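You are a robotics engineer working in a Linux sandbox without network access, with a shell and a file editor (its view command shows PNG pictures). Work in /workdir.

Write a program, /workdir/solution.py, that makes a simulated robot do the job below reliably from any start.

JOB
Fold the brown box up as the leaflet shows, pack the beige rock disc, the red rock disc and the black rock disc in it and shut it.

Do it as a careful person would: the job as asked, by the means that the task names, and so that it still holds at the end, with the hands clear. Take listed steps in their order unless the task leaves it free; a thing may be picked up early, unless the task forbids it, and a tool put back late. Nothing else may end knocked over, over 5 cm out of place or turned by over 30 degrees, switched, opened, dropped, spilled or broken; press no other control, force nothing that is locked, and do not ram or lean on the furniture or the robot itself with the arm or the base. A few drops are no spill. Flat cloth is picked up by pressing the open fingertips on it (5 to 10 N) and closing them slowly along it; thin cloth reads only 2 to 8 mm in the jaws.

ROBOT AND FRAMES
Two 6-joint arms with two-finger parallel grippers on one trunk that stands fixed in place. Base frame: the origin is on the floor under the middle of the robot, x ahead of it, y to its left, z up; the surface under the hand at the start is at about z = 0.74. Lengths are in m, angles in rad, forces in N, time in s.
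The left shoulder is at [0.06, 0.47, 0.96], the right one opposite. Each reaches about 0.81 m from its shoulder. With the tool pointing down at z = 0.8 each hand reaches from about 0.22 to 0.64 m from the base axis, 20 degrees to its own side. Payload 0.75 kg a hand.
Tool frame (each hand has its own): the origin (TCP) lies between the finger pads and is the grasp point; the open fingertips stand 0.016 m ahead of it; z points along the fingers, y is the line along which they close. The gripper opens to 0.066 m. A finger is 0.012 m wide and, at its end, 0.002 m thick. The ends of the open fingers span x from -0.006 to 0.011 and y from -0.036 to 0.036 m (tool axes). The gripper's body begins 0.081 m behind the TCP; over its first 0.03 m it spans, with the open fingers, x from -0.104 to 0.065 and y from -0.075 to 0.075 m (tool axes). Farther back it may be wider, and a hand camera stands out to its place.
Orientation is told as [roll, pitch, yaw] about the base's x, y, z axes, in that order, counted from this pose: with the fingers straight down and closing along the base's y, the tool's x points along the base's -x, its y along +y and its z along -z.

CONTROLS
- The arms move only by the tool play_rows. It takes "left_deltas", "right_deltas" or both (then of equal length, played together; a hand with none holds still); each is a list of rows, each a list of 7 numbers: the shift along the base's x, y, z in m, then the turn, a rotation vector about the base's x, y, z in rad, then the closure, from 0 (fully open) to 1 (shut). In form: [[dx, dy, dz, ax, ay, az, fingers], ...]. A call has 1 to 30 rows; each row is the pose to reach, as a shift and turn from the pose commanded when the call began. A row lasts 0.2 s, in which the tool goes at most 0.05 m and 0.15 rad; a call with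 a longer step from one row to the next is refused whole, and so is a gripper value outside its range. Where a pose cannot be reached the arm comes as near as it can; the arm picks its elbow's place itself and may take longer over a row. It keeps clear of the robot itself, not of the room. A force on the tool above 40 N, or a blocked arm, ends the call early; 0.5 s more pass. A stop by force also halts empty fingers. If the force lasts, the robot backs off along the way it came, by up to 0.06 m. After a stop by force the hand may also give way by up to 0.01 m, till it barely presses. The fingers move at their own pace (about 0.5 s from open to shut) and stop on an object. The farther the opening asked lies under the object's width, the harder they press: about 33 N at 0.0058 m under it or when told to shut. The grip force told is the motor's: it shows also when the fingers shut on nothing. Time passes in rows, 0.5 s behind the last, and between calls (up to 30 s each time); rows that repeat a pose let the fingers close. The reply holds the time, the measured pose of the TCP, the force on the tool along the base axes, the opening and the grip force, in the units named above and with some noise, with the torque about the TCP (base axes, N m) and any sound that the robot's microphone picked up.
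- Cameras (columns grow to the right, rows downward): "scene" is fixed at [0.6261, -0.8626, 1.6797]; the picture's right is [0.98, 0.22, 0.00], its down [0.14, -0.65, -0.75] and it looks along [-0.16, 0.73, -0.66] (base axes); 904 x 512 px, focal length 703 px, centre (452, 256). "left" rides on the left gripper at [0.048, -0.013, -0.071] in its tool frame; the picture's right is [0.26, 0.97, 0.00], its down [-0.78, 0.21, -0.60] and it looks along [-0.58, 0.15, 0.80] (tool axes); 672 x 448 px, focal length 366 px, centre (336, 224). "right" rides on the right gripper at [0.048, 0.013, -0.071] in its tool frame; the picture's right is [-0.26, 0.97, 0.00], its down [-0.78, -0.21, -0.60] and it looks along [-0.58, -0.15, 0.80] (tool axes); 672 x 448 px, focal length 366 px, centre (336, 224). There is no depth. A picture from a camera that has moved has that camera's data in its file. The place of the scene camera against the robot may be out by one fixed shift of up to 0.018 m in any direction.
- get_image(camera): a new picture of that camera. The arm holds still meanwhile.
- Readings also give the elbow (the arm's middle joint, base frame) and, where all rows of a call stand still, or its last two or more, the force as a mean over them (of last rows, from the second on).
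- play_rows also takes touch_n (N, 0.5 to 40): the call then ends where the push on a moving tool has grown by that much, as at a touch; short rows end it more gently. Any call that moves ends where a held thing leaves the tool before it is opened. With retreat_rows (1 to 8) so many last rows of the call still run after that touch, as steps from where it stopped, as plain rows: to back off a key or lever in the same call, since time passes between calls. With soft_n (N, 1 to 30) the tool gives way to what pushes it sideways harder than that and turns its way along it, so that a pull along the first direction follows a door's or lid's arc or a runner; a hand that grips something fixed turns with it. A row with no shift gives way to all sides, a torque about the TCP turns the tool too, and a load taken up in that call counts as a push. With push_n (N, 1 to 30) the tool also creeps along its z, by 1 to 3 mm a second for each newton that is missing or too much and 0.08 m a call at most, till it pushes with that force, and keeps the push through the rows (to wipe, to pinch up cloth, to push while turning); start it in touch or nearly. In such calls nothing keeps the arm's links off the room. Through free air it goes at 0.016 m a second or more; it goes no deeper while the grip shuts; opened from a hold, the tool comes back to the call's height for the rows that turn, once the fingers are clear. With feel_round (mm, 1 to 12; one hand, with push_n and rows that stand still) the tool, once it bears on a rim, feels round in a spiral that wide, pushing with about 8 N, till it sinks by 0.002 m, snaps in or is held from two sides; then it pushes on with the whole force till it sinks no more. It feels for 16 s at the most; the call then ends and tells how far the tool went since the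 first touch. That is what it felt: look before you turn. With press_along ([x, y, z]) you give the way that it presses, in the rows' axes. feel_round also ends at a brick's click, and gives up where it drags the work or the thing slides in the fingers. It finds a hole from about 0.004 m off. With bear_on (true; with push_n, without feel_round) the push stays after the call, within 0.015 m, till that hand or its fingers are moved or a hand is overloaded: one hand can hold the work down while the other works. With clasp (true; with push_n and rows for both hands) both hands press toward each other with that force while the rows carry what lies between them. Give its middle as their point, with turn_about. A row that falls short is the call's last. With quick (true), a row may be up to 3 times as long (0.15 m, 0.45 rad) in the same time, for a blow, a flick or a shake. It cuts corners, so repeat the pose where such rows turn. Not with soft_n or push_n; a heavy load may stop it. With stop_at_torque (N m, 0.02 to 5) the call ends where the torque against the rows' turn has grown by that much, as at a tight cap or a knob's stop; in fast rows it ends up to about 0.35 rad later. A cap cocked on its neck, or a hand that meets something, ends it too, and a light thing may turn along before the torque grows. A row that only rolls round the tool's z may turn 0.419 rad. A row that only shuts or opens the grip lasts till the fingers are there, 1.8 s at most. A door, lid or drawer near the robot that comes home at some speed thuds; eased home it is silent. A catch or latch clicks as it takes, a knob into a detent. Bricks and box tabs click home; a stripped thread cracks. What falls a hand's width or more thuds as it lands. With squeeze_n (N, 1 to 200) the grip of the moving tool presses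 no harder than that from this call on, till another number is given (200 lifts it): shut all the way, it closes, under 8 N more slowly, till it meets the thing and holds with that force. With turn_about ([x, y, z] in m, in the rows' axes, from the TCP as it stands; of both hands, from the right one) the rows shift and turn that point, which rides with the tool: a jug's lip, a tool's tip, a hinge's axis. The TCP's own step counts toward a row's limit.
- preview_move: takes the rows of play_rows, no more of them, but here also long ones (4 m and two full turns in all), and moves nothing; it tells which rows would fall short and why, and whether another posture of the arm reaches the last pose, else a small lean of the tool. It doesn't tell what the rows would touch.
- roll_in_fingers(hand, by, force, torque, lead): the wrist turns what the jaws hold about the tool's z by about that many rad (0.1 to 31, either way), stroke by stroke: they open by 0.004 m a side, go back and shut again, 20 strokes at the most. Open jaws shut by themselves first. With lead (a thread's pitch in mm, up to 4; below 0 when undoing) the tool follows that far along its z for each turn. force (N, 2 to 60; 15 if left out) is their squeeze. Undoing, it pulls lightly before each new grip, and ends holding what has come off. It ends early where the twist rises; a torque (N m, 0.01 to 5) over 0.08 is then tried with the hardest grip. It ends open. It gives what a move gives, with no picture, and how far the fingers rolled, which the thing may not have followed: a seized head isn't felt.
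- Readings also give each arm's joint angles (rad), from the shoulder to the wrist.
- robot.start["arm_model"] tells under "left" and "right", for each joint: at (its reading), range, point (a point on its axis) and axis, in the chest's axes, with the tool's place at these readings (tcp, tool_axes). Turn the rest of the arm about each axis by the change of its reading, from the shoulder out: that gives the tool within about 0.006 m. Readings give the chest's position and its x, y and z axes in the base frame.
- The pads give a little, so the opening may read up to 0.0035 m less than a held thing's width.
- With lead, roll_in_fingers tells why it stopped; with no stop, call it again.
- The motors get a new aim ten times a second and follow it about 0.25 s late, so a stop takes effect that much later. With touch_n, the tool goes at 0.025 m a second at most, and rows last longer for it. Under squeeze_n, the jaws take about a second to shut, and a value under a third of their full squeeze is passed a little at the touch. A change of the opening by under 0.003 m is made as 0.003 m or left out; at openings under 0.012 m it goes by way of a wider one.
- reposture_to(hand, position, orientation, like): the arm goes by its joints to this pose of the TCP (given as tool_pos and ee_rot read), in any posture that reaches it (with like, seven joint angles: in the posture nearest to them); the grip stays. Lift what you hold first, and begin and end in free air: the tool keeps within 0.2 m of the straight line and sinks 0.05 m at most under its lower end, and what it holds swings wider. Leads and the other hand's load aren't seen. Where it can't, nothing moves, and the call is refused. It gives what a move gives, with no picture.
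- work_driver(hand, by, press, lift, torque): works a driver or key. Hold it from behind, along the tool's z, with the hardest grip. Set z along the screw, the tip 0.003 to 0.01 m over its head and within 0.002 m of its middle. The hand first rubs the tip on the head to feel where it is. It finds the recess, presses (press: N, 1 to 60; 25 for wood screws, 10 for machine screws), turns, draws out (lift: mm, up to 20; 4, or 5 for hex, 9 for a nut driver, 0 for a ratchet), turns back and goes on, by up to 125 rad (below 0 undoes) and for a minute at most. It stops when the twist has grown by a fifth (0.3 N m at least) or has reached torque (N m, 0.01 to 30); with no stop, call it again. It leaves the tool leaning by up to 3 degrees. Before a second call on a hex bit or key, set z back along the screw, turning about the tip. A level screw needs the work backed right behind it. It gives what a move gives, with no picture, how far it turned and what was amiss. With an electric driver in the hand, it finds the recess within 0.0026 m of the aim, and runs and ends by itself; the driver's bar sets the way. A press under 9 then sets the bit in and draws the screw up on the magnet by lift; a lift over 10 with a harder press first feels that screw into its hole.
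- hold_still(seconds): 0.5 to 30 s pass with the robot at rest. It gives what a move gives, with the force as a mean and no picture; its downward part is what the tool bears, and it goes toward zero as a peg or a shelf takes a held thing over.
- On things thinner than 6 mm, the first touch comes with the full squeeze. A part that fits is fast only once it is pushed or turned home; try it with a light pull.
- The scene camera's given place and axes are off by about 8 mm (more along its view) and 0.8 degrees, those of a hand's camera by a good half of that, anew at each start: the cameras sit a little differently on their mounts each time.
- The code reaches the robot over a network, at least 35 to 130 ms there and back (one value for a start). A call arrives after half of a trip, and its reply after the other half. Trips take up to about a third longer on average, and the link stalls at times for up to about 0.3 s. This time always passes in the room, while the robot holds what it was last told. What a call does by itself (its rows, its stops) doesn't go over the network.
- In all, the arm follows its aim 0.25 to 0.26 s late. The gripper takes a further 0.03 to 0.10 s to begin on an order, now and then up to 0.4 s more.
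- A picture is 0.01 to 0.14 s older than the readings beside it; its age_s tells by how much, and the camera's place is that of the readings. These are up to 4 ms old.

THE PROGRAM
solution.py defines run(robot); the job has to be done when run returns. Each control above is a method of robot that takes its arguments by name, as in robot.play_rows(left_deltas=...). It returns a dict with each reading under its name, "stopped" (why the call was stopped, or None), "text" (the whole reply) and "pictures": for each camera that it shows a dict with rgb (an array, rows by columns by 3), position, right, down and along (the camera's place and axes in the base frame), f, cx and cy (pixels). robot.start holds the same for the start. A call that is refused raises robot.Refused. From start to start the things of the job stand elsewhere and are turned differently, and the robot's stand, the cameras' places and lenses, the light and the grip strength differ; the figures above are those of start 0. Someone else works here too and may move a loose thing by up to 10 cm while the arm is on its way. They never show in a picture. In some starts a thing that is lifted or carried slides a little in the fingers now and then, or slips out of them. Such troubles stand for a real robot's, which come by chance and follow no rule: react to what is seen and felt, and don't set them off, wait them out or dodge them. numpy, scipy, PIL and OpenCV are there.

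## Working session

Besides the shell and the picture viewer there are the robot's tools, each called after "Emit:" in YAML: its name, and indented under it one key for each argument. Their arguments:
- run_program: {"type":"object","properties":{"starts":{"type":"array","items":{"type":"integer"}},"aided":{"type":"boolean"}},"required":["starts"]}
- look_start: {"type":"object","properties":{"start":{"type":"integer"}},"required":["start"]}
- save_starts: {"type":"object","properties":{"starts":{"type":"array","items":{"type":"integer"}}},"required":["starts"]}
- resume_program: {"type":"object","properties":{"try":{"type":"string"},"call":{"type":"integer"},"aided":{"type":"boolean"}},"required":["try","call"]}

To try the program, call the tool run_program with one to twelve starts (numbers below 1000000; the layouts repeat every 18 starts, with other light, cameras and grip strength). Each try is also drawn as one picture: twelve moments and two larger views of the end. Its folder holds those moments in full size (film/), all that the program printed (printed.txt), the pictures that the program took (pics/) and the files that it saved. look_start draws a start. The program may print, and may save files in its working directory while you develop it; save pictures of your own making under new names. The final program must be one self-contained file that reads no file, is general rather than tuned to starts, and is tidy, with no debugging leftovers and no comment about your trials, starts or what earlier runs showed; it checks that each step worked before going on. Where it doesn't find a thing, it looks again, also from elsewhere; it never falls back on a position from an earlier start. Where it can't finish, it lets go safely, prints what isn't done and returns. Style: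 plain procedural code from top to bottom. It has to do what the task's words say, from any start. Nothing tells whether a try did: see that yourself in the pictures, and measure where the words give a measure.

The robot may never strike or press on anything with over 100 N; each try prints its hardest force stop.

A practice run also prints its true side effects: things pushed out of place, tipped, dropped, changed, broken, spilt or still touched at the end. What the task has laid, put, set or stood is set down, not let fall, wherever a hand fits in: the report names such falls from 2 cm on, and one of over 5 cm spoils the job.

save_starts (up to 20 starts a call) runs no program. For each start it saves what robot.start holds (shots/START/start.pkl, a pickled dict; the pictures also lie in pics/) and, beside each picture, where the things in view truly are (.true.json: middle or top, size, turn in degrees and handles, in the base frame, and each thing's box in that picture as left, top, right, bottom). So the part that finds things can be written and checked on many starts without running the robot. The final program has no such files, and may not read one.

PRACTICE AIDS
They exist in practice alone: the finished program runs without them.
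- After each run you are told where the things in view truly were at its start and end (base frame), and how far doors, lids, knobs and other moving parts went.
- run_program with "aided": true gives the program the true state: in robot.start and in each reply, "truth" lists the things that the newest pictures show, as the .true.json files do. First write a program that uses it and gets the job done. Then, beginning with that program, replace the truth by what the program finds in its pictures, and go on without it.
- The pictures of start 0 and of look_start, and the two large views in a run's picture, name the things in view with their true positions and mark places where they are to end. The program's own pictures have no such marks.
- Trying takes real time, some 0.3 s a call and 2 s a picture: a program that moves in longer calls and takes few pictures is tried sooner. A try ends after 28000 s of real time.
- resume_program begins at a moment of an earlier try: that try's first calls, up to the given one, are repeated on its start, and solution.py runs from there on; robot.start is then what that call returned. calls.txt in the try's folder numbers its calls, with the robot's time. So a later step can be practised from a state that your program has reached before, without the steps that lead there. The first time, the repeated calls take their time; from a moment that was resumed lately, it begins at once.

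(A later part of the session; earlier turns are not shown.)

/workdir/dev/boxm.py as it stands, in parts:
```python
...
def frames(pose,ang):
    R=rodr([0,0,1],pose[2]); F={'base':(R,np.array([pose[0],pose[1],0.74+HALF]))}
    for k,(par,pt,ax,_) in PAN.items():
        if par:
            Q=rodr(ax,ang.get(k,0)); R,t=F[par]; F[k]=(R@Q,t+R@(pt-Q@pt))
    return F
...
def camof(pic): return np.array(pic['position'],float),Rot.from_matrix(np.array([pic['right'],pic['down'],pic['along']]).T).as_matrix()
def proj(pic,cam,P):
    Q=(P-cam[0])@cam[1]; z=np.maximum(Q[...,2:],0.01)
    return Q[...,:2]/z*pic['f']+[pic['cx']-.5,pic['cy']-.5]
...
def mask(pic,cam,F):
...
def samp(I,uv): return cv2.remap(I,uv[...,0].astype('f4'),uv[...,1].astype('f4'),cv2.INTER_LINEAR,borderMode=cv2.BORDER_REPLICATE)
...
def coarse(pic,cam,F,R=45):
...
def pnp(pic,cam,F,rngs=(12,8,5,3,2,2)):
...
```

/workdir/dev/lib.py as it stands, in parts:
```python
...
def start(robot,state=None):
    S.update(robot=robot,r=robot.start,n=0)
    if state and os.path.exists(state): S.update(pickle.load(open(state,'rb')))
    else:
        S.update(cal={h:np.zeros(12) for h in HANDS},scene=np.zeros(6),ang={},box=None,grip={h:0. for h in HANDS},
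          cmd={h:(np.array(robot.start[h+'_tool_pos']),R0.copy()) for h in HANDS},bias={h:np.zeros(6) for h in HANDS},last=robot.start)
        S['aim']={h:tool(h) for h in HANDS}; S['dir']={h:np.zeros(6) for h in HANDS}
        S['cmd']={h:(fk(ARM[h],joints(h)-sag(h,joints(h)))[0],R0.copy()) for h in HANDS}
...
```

View /workdir/v/top0.png

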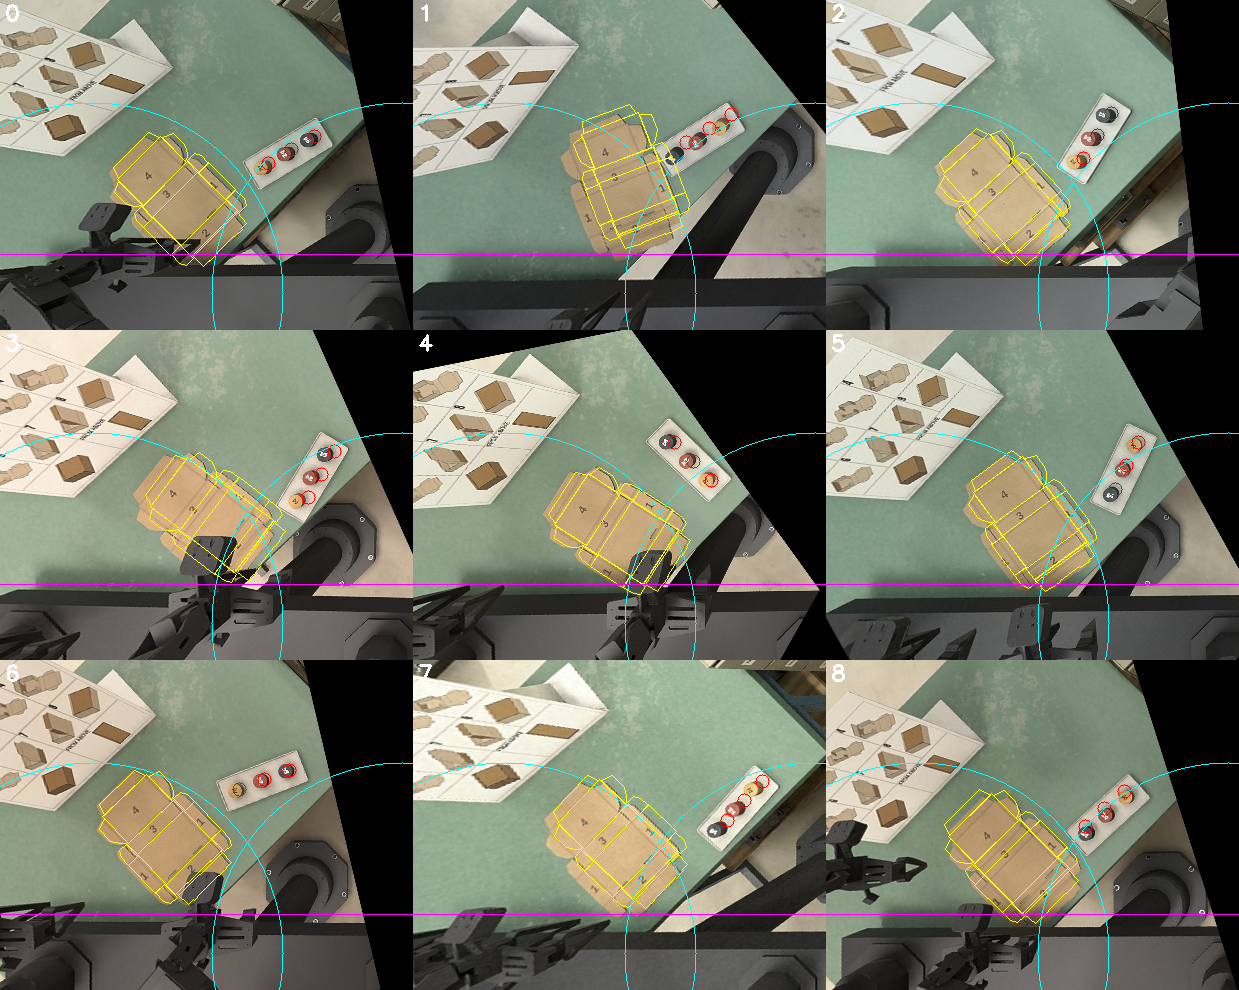

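```bash
cd /workdir; python3 -c "
import pickle,numpy as np
np.set_printoptions(precision=3,suppress=True,linewidth=200)
L=pickle.load(open('dev/lay.pkl','rb')); print(type(L)); 
for k in (L if isinstance(L,dict) else range(len(L))): print(k,L[k])
" | cut -c1-330; ls shots shots/0 shots/0/pics; grep -l top0 dev/*.py
```

```text
<class 'dict'>
0 {'box': array([ 0.317,  0.175, -0.785]), 'discs': [[0.455, -0.065, 0.753], [0.496, -0.134, 0.753], [0.537, -0.202, 0.753]], 'tray': {'name': 'disc tray', 'centre': [0.496, -0.134, 0.744], 'size': [0.1, 0.26, 0.008], 'yaw': -149.0, 'tilt': 0, 'foot_top_z': [0.74, 0.748], 'box': [416, 315, 522, 447]}, 'leaf': None}
1 {'box': array([ 0.372,  0.075, -1.204]), 'discs': [[0.603, -0.215, 0.753], [0.561, -0.148, 0.753], [0.518, -0.08, 0.753]], 'tray': {'name': 'disc tray', 'centre': [0.561, -0.148, 0.744], 'size': [0.1, 0.26, 0.008], 'yaw': 32.0, 'tilt': 0, 'foot_top_z': [0.74, 0.748], 'box': [381, 305, 461, 419]}, 'leaf': None}
2 {'box': array([ 0.322,  0.18 , -0.838]), 'discs': [[0.471, -0.029, 0.753], [0.539, -0.072, 0.753], [0.606, -0.115, 0.753]], 'tray': None, 'leaf': None}
3 {'box': array([ 0.357,  0.063, -0.646]), 'discs': [[0.443, -0.185, 0.753], [0.512, -0.225, 0.753], [0.582, -0.265, 0.753]], 'tray': {'name': 'disc tray', 'centre': [0.512, -0.225, 0.744], 'size': [0.1, 0.26, 0.008], 'yaw': -120.0, 'tilt': 0, 'foot_top_z': [0.74, 0.748], 'box': [398, 314, 551, 477]}, 'leaf': None}
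4 {'box': array([ 0.318,  0.087, -0.576]), 'discs': [[0.495, -0.156, 0.753], [0.552, -0.099, 0.753], [0.608, -0.042, 0.753]], 'tray': {'name': 'disc tray', 'centre': [0.552, -0.099, 0.744], 'size': [0.1, 0.26, 0.008], 'yaw': -45.0, 'tilt': 0, 'foot_top_z': [0.74, 0.748], 'box': [388, 385, 627, 498]}, 'leaf': None}
5 {'box': array([ 0.335,  0.1  , -0.942]), 'discs': [[0.61, -0.196, 0.753], [0.539, -0.161, 0.753], [0.467, -0.126, 0.753]], 'tray': None, 'leaf': None}
6 {'box': array([ 0.382,  0.22 , -0.803]), 'discs': [[0.558, 0.023, 0.753], [0.587, -0.052, 0.753], [0.616, -0.126, 0.753]], 'tray': None, 'leaf': None}
7 {'box': array([ 0.37 ,  0.091, -0.768]), 'discs': [[0.583, -0.309, 0.753], [0.523, -0.256, 0.753], [0.463, -0.203, 0.753]], 'tray': None, 'leaf': None}
8 {'box': array([ 0.325,  0.159, -0.785]), 'discs': [[0.553, -0.154, 0.753], [0.499, -0.094, 0.753], [0.446, -0.035, 0.753]], 'tray': None, 'leaf': None}
9 {'box': array([ 0.294,  0.091, -0.628]), 'discs': [[0.619, -0.18, 0.753], [0.542, -0.157, 0.753], [0.465, -0.135, 0.753]], 'tray': None, 'leaf': None}
10 {'box': array([ 0.32 ,  0.101, -0.925]), 'discs': [[0.485, -0.111, 0.753], [0.535, -0.174, 0.753], [0.585, -0.236, 0.753]], 'tray': {'name': 'disc tray', 'centre': [0.535, -0.174, 0.744], 'size': [0.1, 0.26, 0.008], 'yaw': -141.0, 'tilt': 0, 'foot_top_z': [0.74, 0.748], 'box': [410, 314, 507, 438]}, 'leaf': None}
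11 {'box': array([ 0.364,  0.066, -0.908]), 'discs': [[0.675, -0.243, 0.753], [0.62, -0.184, 0.753], [0.565, -0.126, 0.753]], 'tray': None, 'leaf': None}
12 {'box': array([ 0.314,  0.094, -0.96 ]), 'discs': [[0.495, -0.156, 0.753], [0.552, -0.099, 0.753], [0.608, -0.043, 0.753]], 'tray': {'name': 'disc tray', 'centre': [0.552, -0.099, 0.744], 'size': [0.1, 0.26, 0.008], 'yaw': -45.0, 'tilt': 0, 'foot_top_z': [0.74, 0.748], 'box': [389, 323, 551, 417]}, 'leaf': None}
13 {'box': array([ 0.374,  0.08 , -0.489]), 'discs': [[0.608, -0.094, 0.753], [0.62, -0.173, 0.753], [0.632, -0.252, 0.753]], 'tray': None, 'leaf': None}
14 {'box': array([ 0.313,  0.075, -1.082]), 'discs': [[0.487, -0.065, 0.753], [0.524, -0.136, 0.753], [0.56, -0.207, 0.753]], 'tray': None, 'leaf': None}
15 {'box': array([ 0.329,  0.18 , -0.82 ]), 'discs': [[0.538, -0.204, 0.753], [0.503, -0.132, 0.753], [0.469, -0.059, 0.753]], 'tray': {'name': 'disc tray', 'centre': [0.503, -0.132, 0.744], 'size': [0.1, 0.26, 0.008], 'yaw': 25.0, 'tilt': 0, 'foot_top_z': [0.74, 0.748], 'box': [361, 316, 479, 484]}, 'leaf': None}
16 {'box': array([ 0.324,  0.105, -0.942]), 'discs': [[0.413, -0.121, 0.753], [0.467, -0.179, 0.753], [0.521, -0.238, 0.753]], 'tray': None, 'leaf': None}
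17 {'box': array([ 0.323,  0.096, -0.925]), 'discs': [[0.495, -0.156, 0.753], [0.552, -0.099, 0.753], [0.608, -0.043, 0.753]], 'tray': None, 'leaf': None}
shots:
0
1
10
11
12
13
14
15
16
17
2
3
4
5
6
7
8
9

shots/0:
pics
start.pkl

shots/0/pics:
000_left.json
000_left.png
000_left.true.json
000_right.json
000_right.png
000_right.true.json
000_scene.json
000_scene.png
000_scene.true.json
```

```bash
cd /workdir; for r in 035 047 059 060 063 066 067 069 079; do echo $r $(ls runs/${r}_start17/pics | grep png | tr '\n' ' ' | sed 's/.png//g' | cut -c1-420); done; ls runs/059_start17/pics | head -5; cat runs/059_start17/pics/*scene.json | head -c 900
```

```text
035 039_scene 048_scene 053_scene 059_scene 061_scene 069_scene 080_scene 083_scene 088_scene 090_scene 100_scene 103_scene 110_scene 112_scene
047 118_scene 119_scene 128_scene 130_scene 136_scene 138_scene 148_left 152_left 163_left 167_left 177_left 181_left 188_left 193_left 197_scene
059 201_scene 202_scene 208_scene 212_left 214_left 221_left 223_left 230_left 232_left 238_left 240_left 245_scene 250_scene 252_scene 259_scene 266_scene 268_scene 270_scene 272_scene 274_scene 277_scene 279_scene 281_scene 283_scene 285_scene 287_scene 289_scene 291_scene 293_scene 295_scene 297_right
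060 247_scene 248_scene 253_scene 255_scene 264_scene 269_scene 271_scene 273_scene 275_scene 277_scene 280_scene 282_scene 284_scene 286_scene 288_scene 290_scene 292_scene 294_scene 296_scene 298_scene 300_right
063 282_scene 283_scene 287_scene 289_scene 292_scene 294_scene 296_scene 298_scene 300_scene 302_scene 304_scene 306_scene 308_scene 310_scene 312_scene 314_right
066 306_scene 307_scene 310_scene 312_scene 314_scene 316_scene 318_scene 320_scene 322_right
067 322_scene 326_scene 332_scene 338_scene 340_scene 344_left 346_scene 349_scene 352_scene 356_scene 359_scene 365_scene 367_scene
069 372_scene 373_scene 375_scene 382_scene 391_scene 394_scene 400_scene 402_scene 407_scene 409_scene 411_scene 414_scene
079 451_scene 452_scene 455_scene 457_scene 459_scene 461_scene 463_scene 465_scene 467_scene 469_scene 471_scene
201_scene.json
201_scene.png
202_scene.json
202_scene.png
208_scene.json
{"position": [0.7216, -0.3917, 1.5852], "right": [0.8372, 0.5469, 0.0], "down": [0.4491, -0.6874, -0.5708], "along": [-0.3122, 0.4778, -0.8211], "f": 703.4, "cx": 452.0, "cy": 256.0, "age_s": 0.047}{"position": [0.7216, -0.3917, 1.5852], "right": [0.8372, 0.5469, 0.0], "down": [0.4491, -0.6874, -0.5708], "along": [-0.3122, 0.4778, -0.8211], "f": 703.4, "cx": 452.0, "cy": 256.0, "age_s": 0.054}{"position": [0.7216, -0.3917, 1.5852], "right": [0.8372, 0.5469, 0.0], "down": [0.4491, -0.6874, -0.5708], "along": [-0.3122, 0.4778, -0.8211], "f": 703.4, "cx": 452.0, "cy": 256.0, "age_s": 0.038}{"position": [0.7216, -0.3917, 1.5852], "right": [0.8372, 0.5469, 0.0], "down": [0.4491, -0.6874, -0.5708], "along": [-0.3122, 0.4778, -0.8211], "f": 703.4, "cx": 452.0, "cy": 256.0, "age_s": 0.034}{"position": [0.7216, -0.3917, 1.5852], "right": [0.8372, 0.5469, 0.0], "down": [0.4491, -0.6874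, -0.5708], 
```

```bash
cd /workdir; python3 -c "
import cv2,numpy as np
def sc(r,n): 
    im=cv2.imread(f'runs/{r}_start17/pics/{n}.png'); return cv2.resize(im[90:330,290:610],(480,360),interpolation=cv2.INTER_CUBIC) if 'scene' in n else cv2.resize(im,(480,360),interpolation=cv2.INTER_AREA)
L=[('035','088_scene'),('047','138_scene'),('047','152_left'),('047','197_scene'),('059','240_left'),('060','280_scene'),('066','322_right'),('067','367_scene'),('069','414_scene')]
ims=[sc(*l) for l in L]
cv2.imwrite('v/m.png',np.vstack([np.hstack(ims[i:i+3]) for i in (0,3,6)]))"
```

```text
(no output)
```

View /workdir/v/m.png

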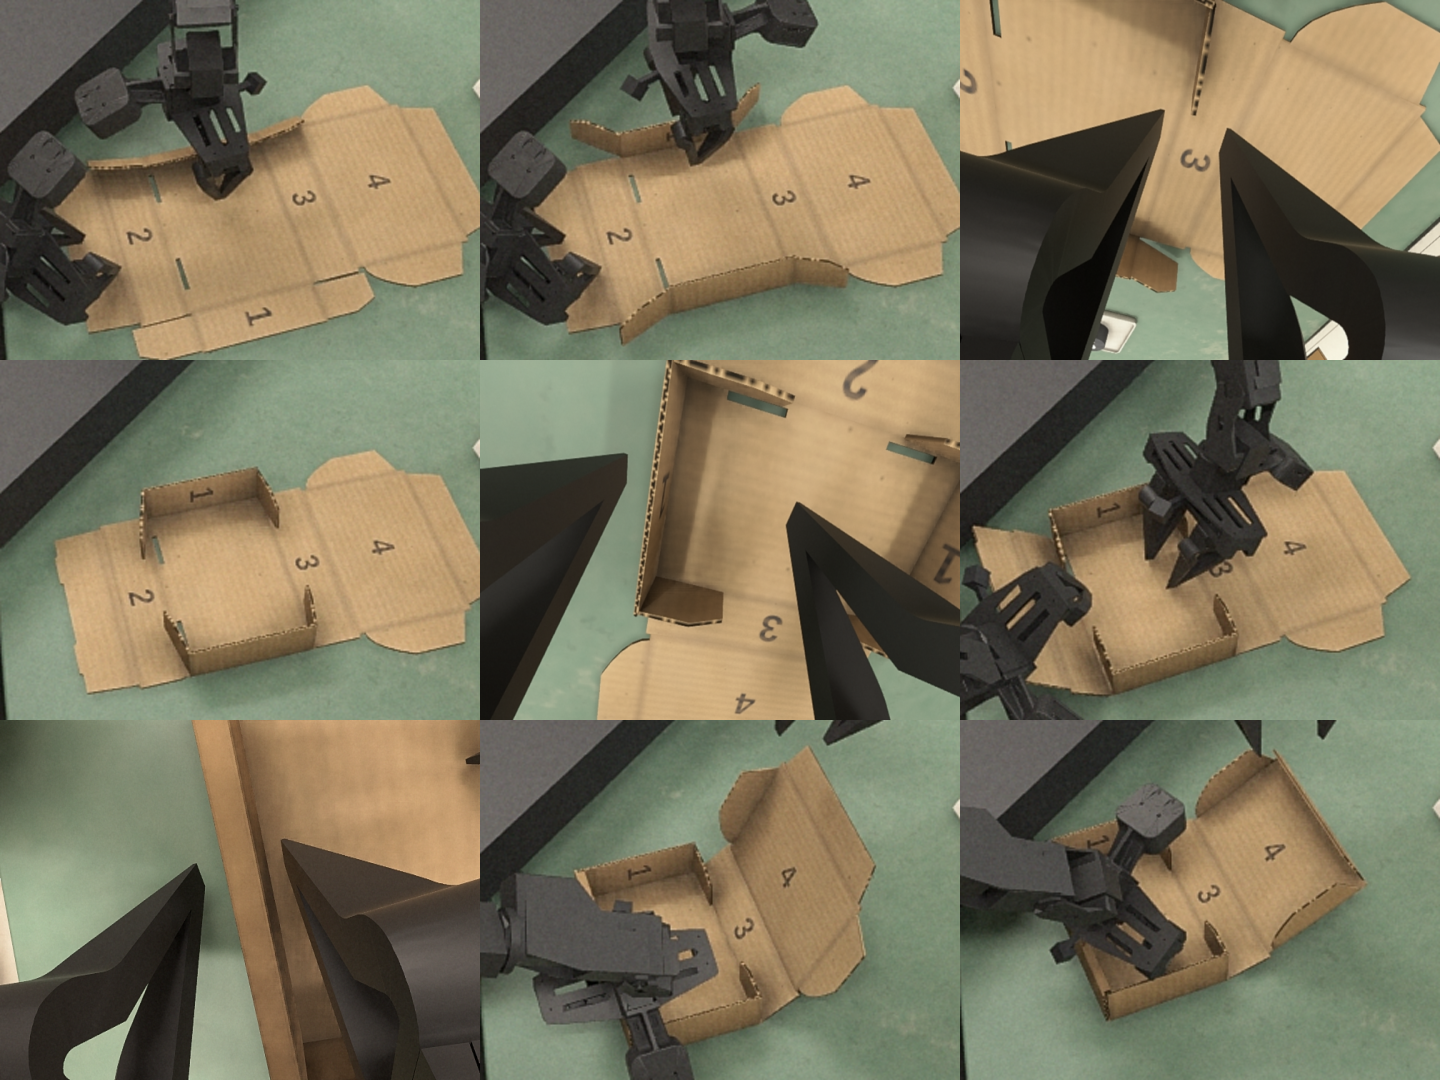

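```bash
cd /workdir; cat > dev/t60.py <<'EOF'
import sys,pickle,json; sys.path.insert(0,'dev')
from boxm import *
np.set_printoptions(precision=2,suppress=True,linewidth=220)
L=pickle.load(open('dev/lay.pkl','rb'))
for k in range(18):
    st=pickle.load(open(f'shots/{k}/start.pkl','rb')); pic=st['pictures']['scene']; F=frames(L[k]['box'],{})
    cam,O,res,H=pnp(pic,coarse(pic,camof(pic),F),F)
    I=cv2.GaussianBlur(pic['rgb'].astype('f4'),(0,0),1)+6; f=np.dstack([np.log(I[...,0]/I[...,1]),np.log(I[...,1]/I[...,2]),I.mean(2)/100])
    M=mask(pic,cam,F); ins=cv2.erode(M,np.ones((7,7)))>0; out=(cv2.dilate(M,np.ones((41,41)))>0)&(cv2.dilate(M,np.ones((9,9)))==0)
    d=[np.median(samp(f,proj(pic,cam,np.array(p)+[0,0,0.009]+0.017*np.array([[np.cos(a),np.sin(a),0] for a in np.arange(0,6.3,.3)]))[None])[0],0) for p in L[k]['discs']]
    c=(np.array(L[k]['discs'][0])+L[k]['discs'][1])/2; w=samp(f,proj(pic,cam,c-[0,0,0.009])[None,None])[0,0]
    print(k,np.round(pic['position'],2),'card',np.median(f[ins],0),'table',np.median(f[out],0),'tray',w,'discs',*d,len(O))
print(st['chest position'],st['arm_model']['left'].keys() if isinstance(st['arm_model']['left'],dict) else '', st.keys())
EOF
python3 dev/t60.py; python3 -c "
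import json
for k in (0,1,5,13):
  print([(t['name'],t['centre']) for t in json.load(open(f'shots/{k}/pics/000_scene.true.json')) if 'box' not in t['name']])"
```

```text
0 [ 0.63 -0.86  1.68] card [0.15 0.28 1.49] table [-0.15  0.15  1.25] tray [0.01 0.07 1.92] discs [0.18 0.39 1.58] [0.44 0.16 1.09] [-0.02 -0.    0.86] 241
1 [ 1.13 -0.78  1.6 ] card [0.15 0.25 1.55] table [-0.16  0.12  1.36] tray [0.03 0.06 1.91] discs [0.18 0.37 1.67] [0.41 0.11 1.2 ] [-0.02 -0.02  0.93] 261
2 [ 0.52 -0.91  1.52] card [0.12 0.25 1.8 ] table [-0.17  0.13  1.52] tray [-0.    0.05  2.12] discs [0.12 0.35 1.91] [0.39 0.14 1.33] [-0.03 -0.01  1.09] 287
3 [ 0.66 -0.62  1.57] card [0.2  0.27 1.75] table [-0.09  0.15  1.53] tray [0.06 0.08 2.07] discs [0.22 0.4  1.81] [0.5  0.18 1.21] [0.03 0.   0.97] 251
4 [ 0.76 -0.47  1.47] card [0.17 0.29 1.66] table [-0.11  0.16  1.43] tray [0.03 0.09 2.15] discs [0.19 0.42 1.85] [0.47 0.19 1.3 ] [0.01 0.02 1.  ] 273
5 [ 0.69 -0.44  1.6 ] card [0.14 0.27 1.58] table [-0.16  0.14  1.35] tray [0.   0.07 1.93] discs [0.17 0.41 1.59] [0.45 0.16 1.15] [-0.03 -0.    0.94] 327
6 [ 0.62 -0.4   1.59] card [0.21 0.3  1.54] table [-0.09  0.17  1.34] tray [0.06 0.09 1.91] discs [0.24 0.43 1.6 ] [0.5  0.19 1.14] [0.04 0.02 0.93] 283
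7 [ 0.91 -1.37  1.76] card [0.15 0.28 1.83] table [-0.14  0.17  1.54] tray [0.04 0.1  2.23] discs [0.13 0.34 2.03] [0.35 0.16 1.47] [0.01 0.04 1.19] 304
8 [ 0.64 -0.65  1.88] card [0.18 0.3  1.52] table [-0.11  0.16  1.29] tray [0.04 0.09 1.9 ] discs [0.21 0.41 1.57] [0.45 0.18 1.16] [0.02 0.02 0.93] 285
9 [ 0.82 -0.59  1.36] card [0.12 0.2  1.52] table [-0.19  0.07  1.3 ] tray [-0.02  0.    1.88] discs [0.16 0.33 1.6 ] [0.42 0.08 1.17] [-0.06 -0.08  0.95] 263
10 [ 0.88 -0.91  1.57] card [0.07 0.25 1.54] table [-0.24  0.13  1.35] tray [-0.03  0.04  1.83] discs [0.1  0.36 1.65] [0.36 0.13 1.15] [-0.1  -0.03  0.95] 281
11 [ 0.75 -0.81  1.65] card [0.2  0.33 1.74] table [-0.1   0.2   1.48] tray [0.06 0.12 2.12] discs [0.22 0.45 1.82] [0.49 0.22 1.25] [0.03 0.06 0.97] 311
12 [ 0.74 -0.6   1.83] card [0.14 0.31 1.52] table [-0.15  0.17  1.35] tray [0.01 0.1  1.78] discs [0.17 0.42 1.55] [0.41 0.18 1.12] [-0.03  0.03  0.91] 244
13 [ 0.66 -0.64  1.46] card [0.15 0.23 1.53] table [-0.18  0.1   1.33] tray [0.01 0.02 1.99] discs [0.18 0.35 1.62] [0.46 0.11 1.15] [-0.02 -0.06  0.99] 288
14 [ 0.66 -0.68  1.37] card [0.19 0.31 1.6 ] table [-0.11  0.19  1.39] tray [0.07 0.11 2.1 ] discs [0.23 0.44 1.76] [0.5 0.2 1.2] [0.03 0.04 0.95] 292
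15 [ 0.86 -0.54  1.45] card [0.18 0.28 1.18] table [-0.13  0.15  1.02] tray [0.04 0.06 1.55] discs [0.21 0.41 1.27] [0.48 0.16 0.92] [ 0.01 -0.01  0.73] 304
16 [ 0.57 -0.51  1.57] card [0.16 0.29 1.59] table [-0.14  0.16  1.38] tray [0.02 0.08 2.05] discs [0.2  0.42 1.7 ] [0.46 0.18 1.16] [-0.01  0.01  0.89] 271
17 [ 0.72 -0.39  1.59] card [0.18 0.3  1.66] table [-0.11  0.17  1.42] tray [0.05 0.09 1.88] discs [0.22 0.44 1.61] [0.48 0.19 1.16] [0.02 0.03 0.94] 296
[-0.0, 0.0001, 0.9599] dict_keys(['at', 'range', 'point', 'axis', 'slides', 'tcp', 'tool_axes']) dict_keys(['stopped', 'text', 't', 'left_tool_pos', 'left_ee_rot', 'left_ft_force', 'left_torque', 'left_grip_width', 'left_finger_force', 'left_joint angles', 'left_elbow', 'right_tool_pos', 'right_ee_rot', 'right_ft_force', 'right_torque', 'right_grip_width', 'right_finger_force', 'right_joint angles', 'right_elbow', 'chest position', 'chest axes', 'pictures', 'arm_model'])Traceback (most recent call last):
  File "<string>", line 4, in <module>
    print([(t['name'],t['centre']) for t in json.load(open(f'shots/{k}/pics/000_scene.true.json')) if 'box' not in t['name']])
                                                                                                                   ~^^^^^^^^
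TypeError: string indices must be integers, not 'str'
```

```bash
cd /workdir; grep -l "tuck(" runs/0[45]*/solution.py; for r in $(grep -l "tuck(" runs/0[45]*/solution.py | xargs -n1 dirname); do echo "== $r"; grep -E "tuck\(|start\(robot" $r/solution.py | cut -c1-170; grep -A2 " ear s" $r/printed.txt | cut -c1-230 | head -14; done
```

```text
runs/057_start17/solution.py
runs/058_start17/solution.py
runs/059_start17/solution.py
== runs/057_start17
        tuck('left',side,end,g,S['true'].get(side+' '+end+' ear',0))
    start(robot,'/workdir/runs/047_start17/creased.pkl'); guarded(job)
115 left back ear s-1 psi0 w11.6 in [-96.7  90.   20.5] out [-84.9  90.   20.6] w 11.8/0N t 0.4 F [ 7. 10. -2.] [68.  4.  1. 16.  0. -5.] {'left back ear': 14.2, 'front wall': 2.2, 'left side': 118.9, 'back wall': -6.6, 'lid': 3.7
   moved [-15.6 -31.8   3.3]
   rest {'front wall': 23.2, 'left back ear': 21.0, 'left side': 114.0, 'right front ear': -37.2, 'back wall': -8.2, 'right side': 113.7, 'lid': 0.1}
== runs/058_start17
        tuck('left',side,end,g,S['true'].get(side+' '+end+' ear',0))
    start(robot,'/workdir/runs/047_start17/ears.pkl'); guarded(job)
173 left back ear s-1 psi0 w11.6 in [-101.5   27.1   20.2] out [-88.9  27.4  20.3] w 12.6/0N t 0.5 F [ 2.  1. -3.] [ 9.  5. -3.  6.  7.  3.] {'left back ear': 167.6}
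   moved [ 1.8 -4.2 -1.3]
   rest {'left back ear': 91.0}
181 right back ear s1 psi0 w11.6 in [85.6 26.2 17.6] out [97.4 26.1 17.7] w 11.8/0N t 0.2 F [-9.  1.  3.] [  3.   3. -12.   4.  11.   3.] {'right back ear': 168.0}
   moved [ 0. -0.  0.]
   rest {'right back ear': 89.7}
187 left front ear s1 psi0 w15.5 in [-85.  -25.8  19.6] out [-100.4  -25.8   19.5] w 15.4/1N t -0.6 F [ 4. -2. -2.] [-3.  6. -9.  1. 13. -0.] {'left front ear': 162.8, 'left side': 89.2}
   moved [ 2.4 -1.4 -0.5]
   rest {'left front ear': 85.9, 'left side': 83.6}
195 right front ear s-1 psi-15 w15.5 in [ 97.9 -31.3  20. ] out [ 82.3 -31.   20. ] w 15.6/1N t -0.1 F [-8.  0.  1.] [-11.   9. -15.  -2.   9.  -1.] {'right front ear': 162.1, 'right side': 86.9, 'front wall': -1.4}
   moved [-1.4  2.   0.6]
   rest {'right front ear': 87.4, 'right side': 79.8}
== runs/059_start17
        tuck('left',side,end,g,S['true'].get(side+' '+end+' ear',0))
    start(robot,'/workdir/runs/047_start17/ears.pkl'); guarded(job)
171 left back ear s-1 psi0 w11.6 in [-101.6   22.6   19. ] out [-89.7  22.9  19. ] w 11.9/0N t 0.1 F [ 6. -0. -2.] [ -3.  -1.   2.   8.   0. -16.] {'left back ear': 168.8, 'inner wall': 0.1}
   moved [ 1.8 -3.6 -1.3]
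   rest {'left back ear': 89.6}
179 right back ear s1 psi0 w11.6 in [88.1 24.6 19.6] out [99.7 24.6 19.6] w 11.6/0N t 0.0 F [-9.  2.  2.] [ 3.  1. -1. -1.  0. -2.] {'right back ear': 170.2, 'right side': 84.3}
   moved [-1.6  0.4  0.5]
   rest {'right back ear': 90.8}
187 left front ear s1 psi0 w15.5 in [-85.1 -24.3  19.3] out [-100.9  -24.3   19.3] w 15.8/0N t -0.1 F [ 5. -1. -3.] [-1.  5. -8.  4.  4.  1.] {'left front ear': 163.3}
   moved [ 1.6 -0.6 -0.5]
   rest {'left front ear': 86.4}
195 right front ear s-1 psi-15 w15.5 in [ 99.9 -27.3  15.4] out [ 85.3 -27.2  15.5] w 14.6/0N t 0.3 F [-9.  0.  1.] [ -5. -14.  16.  -0.  -6.  -7.] {'right front ear': 165.6, 'front wall': -0.9}
   moved [-1.6  1.6  0.5]
   rest {'right front ear': 90.0}
```

```bash
cd /workdir; for r in 060 063 065 066; do echo "== $r"; cut -c1-215 runs/${r}_start17/printed.txt | grep -v "^      box" | head -$([ $r = 060 ] && echo 14 || ([ $r = 063 ] && echo 5 || echo 12)); done
```

```text
== 060
carried [ 0.     -0.0023  0.0024]
[('brown box', [0.336, 0.077, 0.765], 6), ('brown box inner wall', [0.26, -0.031, 0.776], None)]
214 [-106.   55.   50.   60.] up [  28.5 -104.9   56.4] low [  28.3 -143.4   10.3] w 60.0/0N t 50.1 F [ 1. -3.  3.] 
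carried [ 0.002  -0.0012  0.0033] {'wall top': 0.8, 'left side': 92.0, 'front wall': 2.4, 'back wall': 1.1}
222 hold s-1 in [ 3.1 29.3  4.2] out [-35.6  22.2   4.4] w 39.4/0N t 0.3 F [-8.  2. 34.] [ -2.   7.  -4.   8.  -2. -16.] 
{'inner wall': 2.3, 'back wall': 0.0, 'wall top': 2.9, 'left back ear': 83.0, 'front wall': 6.3} [ 0.3374  0.0788 -0.6074]
SAVED held t 448.1 calls 223
225 [-102.   67.   48.   35.    0.] up [  26.9 -102.2   64. ] low [  27.1 -126.    37.7] w 35.5/1N t 47.8 F [ 1. -3. -6.] {'inner wall': 7.6, 'wall top': 8.9, 'front wall': 24.0, 'left side': 91.3}
227 [-80.  80.  42.  26.   0.] up [ 26.8 -79.8  79.6] low [ 27.  -99.6  61.9] w 26.6/1N t 41.7 F [ 1. -2. -5.] {'inner wall': 5.7, 'wall top': 7.1, 'front wall': 53.5, 'left front ear': 88.0}
229 [-50.  89.  38.  26.   0.] up [ 26.9 -49.4  90.6] low [ 26.8 -70.1  74.2] w 26.4/0N t 38.4 F [-1. -7.  2.] {'front wall': 79.4}
231 [-132.   43.   45.   26.    0.] up [  28.4 -129.4   45.1] low [  28.4 -148.    26.5] w 26.3/0N t 45.2 F [-0.  1.  2.] {'inner wall': 0.7, 'wall top': 0.5, 'front wall': 30.3, 'left front ear': 86.5}
SAVED lifted t 461.4 calls 231
234 [-55.  71.  45.  64.   0.] up [ 28.4 -54.8  71.8] low [ 28.2 -98.8  27.7] w 62.3/0N t 45.1 F [ 0. -4.  3.] {'wall top': -0.3, 'inner wall': -0.2, 'front wall': 38.2}
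236 [-30.  62.  43.  62.   0.] up [ 28.1 -30.8  60.9] low [ 28.2 -76.5  18.2] w 62.6/1N t 43.0 F [ 0. -8.  2.] {'front wall': 49.6, 'left side': 90.5, 'left front ear': 87.4}
== 063
236 [-21.  44.  38.  53.   0.] up [ 18.7 -19.9  51.3] low [ 18.6 -61.8  17.9] w 53.6/1N t 38.6 F [  2. -16.  12.] {'wall top': 67.3, 'inner wall': 18.4, 'front wall': 91.3, 'right front ear': 101.6, 'left back ear':
238 [-37.  14.   7.  26.   0.] up [ 19.2 -34.   21.2] low [ 19.1 -61.2  17.8] w 27.5/8N t 7.1 F [ 0. -8.  7.] {'inner wall': 44.5, 'wall top': 98.1, 'front wall': 90.4, 'right front ear': 91.4, 'right side': 90.4}
SAVED stroke t 493.3 calls 239
241 [-21.  41.  36.  51.   0.] up [ 19.8 -21.5  42.6] low [ 19.4 -62.4  13.5] w 50.2/3N t 35.4 F [ 1. -1.  1.] {'wall top': 71.6, 'inner wall': 29.6, 'right front ear': 89.6}
243 [-9. 38. 27. 60.  0.] up [ 20.  -11.7  37.4] low [ 20.  -65.2  11. ] w 59.6/2N t 26.2 F [  0. -12.   3.] {'inner wall': 24.6, 'front wall': 67.5, 'wall top': 57.7}
== 065
242 [-29.   4.   0.  38.  10.] up [ 20.2 -28.    5.3] low [ 20.6 -65.9   5.1] w 37.9/0N t 0.3 F [  1. -10.  14.] {'inner wall': 47.4, 'front wall': 89.4}
244 [-34.   4.   0.  29.   6.] up [ 20.6 -29.5   5.2] low [ 20.7 -61.1   4.9] w 31.6/13N t 0.6 F [ 1. 13. -1.] {'inner wall': 48.9, 'front wall': 88.1, 'wall top': 97.0}
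246 [-42.   4.   0.  20.   4.] up [ 20.3 -37.5   5. ] low [ 20.7 -60.8   4.6] w 23.3/18N t 0.9 F [ 1. 10.  0.] {'inner wall': 65.5, 'wall top': 93.7}
248 [-48.   4.   0.  14.   4.] up [ 19.9 -44.7   5.3] low [ 20.1 -61.3   5.1] w 16.6/13N t 0.9 F [ 0.  4. -3.] {'inner wall': 92.3, 'wall top': 76.5}
250 [-54.   4.   0.   8.   4.] up [ 20.7 -52.6   5.4] low [ 20.7 -61.1   5.3] w 8.5/16N t 0.5 F [ 0. 11.  0.] {'front wall': 89.9, 'inner wall': 109.0, 'wall top': 71.1}
252 shut up [ 19.6 -52.1   6.4] low [ 19.6 -60.6   6.4] w 8.5/17N t 0.3 F [ 2.  6. -9.] {}
SAVED rolled t 503.9 calls 252
  >> stopped in row 1 (left hand): the force on the tool passed its limit at 40 N (the readings are from after the stop); the commanded pose is now the measured one []
TROUBLE stopped
== 066
254 hold in [ 2.7 29.   5. ] out [-36.1  21.9   5. ] w 39.4/0N t -0.1 F [-6.  1. 10.] [ -2.   6.   1.   8.  -2. -11.] 
256 [-50.   5.   0.  15.   0.] up [ 18.6 -46.9  10. ] low [ 18.7 -62.    9.8] w 15.1/0N t 0.6 F [ 0. -6.  1.] {'inner wall': 101.9, 'wall top': 77.0}
258 [-50.  18.   0.  15.  -3.] up [ 18.3 -46.   21.9] low [ 18.3 -61.4  21.8] w 15.4/1N t 0.6 F [ 1. 10. -6.] {'inner wall': 101.0, 'wall top': 77.8}
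  >> None ['heard: click, click']
260 [-54.  14.   0.   8.   0.] up [ 18.8 -52.5  19.6] low [ 18.7 -61.9  19.6] w 9.4/5N t 0.5 F [1. 3. 8.] {'inner wall': 99.5, 'wall top': 80.5}
262 [-54.  11.   0.   8.   8.] up [ 18.7 -52.7   9.5] low [ 18.7 -62.1   9.5] w 9.4/4N t 0.0 F [-1. -4.  8.] {'inner wall': 98.8, 'wall top': 81.7}
264 [-54.   9.   0.   8.  16.] up [ 19.5 -52.2   5.2] low [ 19.5 -61.6   5.2] w 9.4/5N t -0.1 F [-1.  0. 16.] {'left back ear': 81.4}
266 [-54.   7.   0.   8.  22.] up [ 19.4 -52.2   4.4] low [ 19.5 -61.4   4.4] w 9.2/5N t 0.2 F [ 1.  5. 26.] {}
SAVED rolled t 513.2 calls 266
268 open up [ 18.8 -44.9   8.8] low [ 18.6 -78.1   8.8] w 33.2/0N t 0.1 F [-0.  0. -4.] {'inner wall': 96.9}
```

```bash
cd /workdir; for r in 048 049 050 051 052 053 054 055 056; do echo "== $r $(grep -o "runs/.*pkl" runs/${r}_start17/solution.py)"; grep -E "front wall|ear" runs/${r}_start17/printed.txt | sed -E "s/up \[.*N t/../; s/ wall//g; s/'//g" | cut -c1-200 | head -5; done
```

```text
== 048 runs/047_start17/ears.pkl
== 049 runs/047_start17/ears.pkl
carried [0.0042 0.0034 0.0106] {inner: 1.9, wall top: 1.9, left side: 91.1, front: 2.1, back: 1.1}
{back: 0.0, wall top: 2.6, front: 5.2} [ 0.3596  0.104  -0.5692]
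185 [-116   50   45    0] .. 44.5 F [ 1. -4. -3.] {inner: 18.1, wall top: 34.9, front: 12.9, left side: 89.3}
187 [-72  74  45   0] .. 44.8 F [-0. -7.  3.] {inner: 11.7, wall top: 27.6, right front ear: 85.4, front: 68.2, left side: 82.6, right side: 82.8}
189 [-38  73  42   0] .. 41.6 F [  1. -11.   3.] {inner: 13.2, wall top: 32.6, front: 91.4}
== 050 runs/049_start17/held.pkl
186 [-38  73  42   0] .. 42.1 F [ 0. -7.  3.] {inner: 8.7, wall top: 26.3, front: 90.2, left side: 82.7, right side: 82.8}
188 [-30  66  45  52] .. 45.8 F [-0.  1.  5.] {wall top: 40.6, inner: 14.5, front: 91.0}
196 [-35  22  10  30] .. 10.6 F [ 1.  2. -2.] {inner: 78.0, front: 86.7, right side: 85.6, left side: 85.6}
198 [-45.  17.   8.  20.] .. 9.2 F [ 0. -3.  6.] {inner: 99.0, front: 88.4, right side: 86.5, left side: 86.5}
200 [-54  15   8   8] .. 8.4 F [1. 3. 2.] {front: 90.4, wall top: 59.9, right side: 87.5, left side: 87.6}
== 051 runs/050_start17/rolled.pkl
== 052 runs/050_start17/rolled.pkl
== 053 runs/047_start17/ears.pkl
carried [0.0066 0.0048 0.0302] {inner: 1.8, wall top: 1.8, left side: 91.1, front: 2.1, back: 1.2}
{back: 0.0, front: 5.0} [ 0.342   0.0852 -0.5806]
185 [-38  73  42   0] .. 41.8 F [-1. -9.  3.] {inner: 28.2, wall top: 15.1, front: 90.7, left side: 82.7, right side: 82.8}
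187 [-30  66  45  52] .. 47.2 F [-0. -8. 22.] {inner: 18.9, wall top: 12.9, right front ear: 138.9, left back ear: 79.8, front: 95.4, left side: 78.7, right side: 81.4}
189 [-23  44  26  45] .. 28.9 F [-1. -6. 20.] {wall top: 12.0, right front ear: 146.3, front: 103.5, left back ear: 77.0, right side: 70.4, left side: 70.0, left front ear: 144.8}
== 054 runs/053_start17/held.pkl
== 055 runs/053_start17/held.pkl
185 [-140   26   45    0] .. 44.4 F [ 2. -5. -4.] {inner: 6.1, wall top: 7.1, left side: 89.9, front: 10.2}
187 [-116   50   42    0] .. 41.9 F [ 3. -3. -4.] {inner: 14.3, wall top: 35.9, front: 13.1, left side: 89.2}
189 [-39  70  25  56] .. 25.7 F [-1. -7.  3.] {inner: 8.1, wall top: 53.1, right front ear: 87.9, front: 81.3, left side: 82.3, right side: 82.8}
191 [-26  55  22  47] .. 22.6 F [ -2. -10.   4.] {wall top: 62.7, inner: 11.8, right front ear: 98.6, front: 91.2, right side: 84.0, left side: 84.0}
193 [-26  45  18  42] .. 19.4 F [  0. -11.   8.] {wall top: 68.6, inner: 13.4, right front ear: 99.5, right side: 84.7, left side: 84.7}
== 056 runs/047_start17/ears.pkl
172 left back ear s-1 psi0 w13.1 in [-98.1  63.4  19.5] out [-83.8  63.7  19.4] w 14.4/3N t -0.5 F [-1. 15. -0.] [92.  1. -5. 22. -6. 23.] {inner: 0.1, left back ear: 118.7, left side: 92.2}
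   rest {left back ear: 80.8}
180 right back ear s1 psi0 w13.1 in [85.7 16.2 20.2] out [99.1 16.2 20.1] w 13.4/0N t -0.2 F [-9.  3.  2.] [ 7. -5. 11. -3. -9.  7.] {right side: 84.7, right back ear: 169.3}
   rest {right back ear: 118.4, wall top: 10.3, inner: 5.1, right side: 87.9}
    start(robot,/workdir/runs/047_start17/ears.pkl); guarded(job)
```

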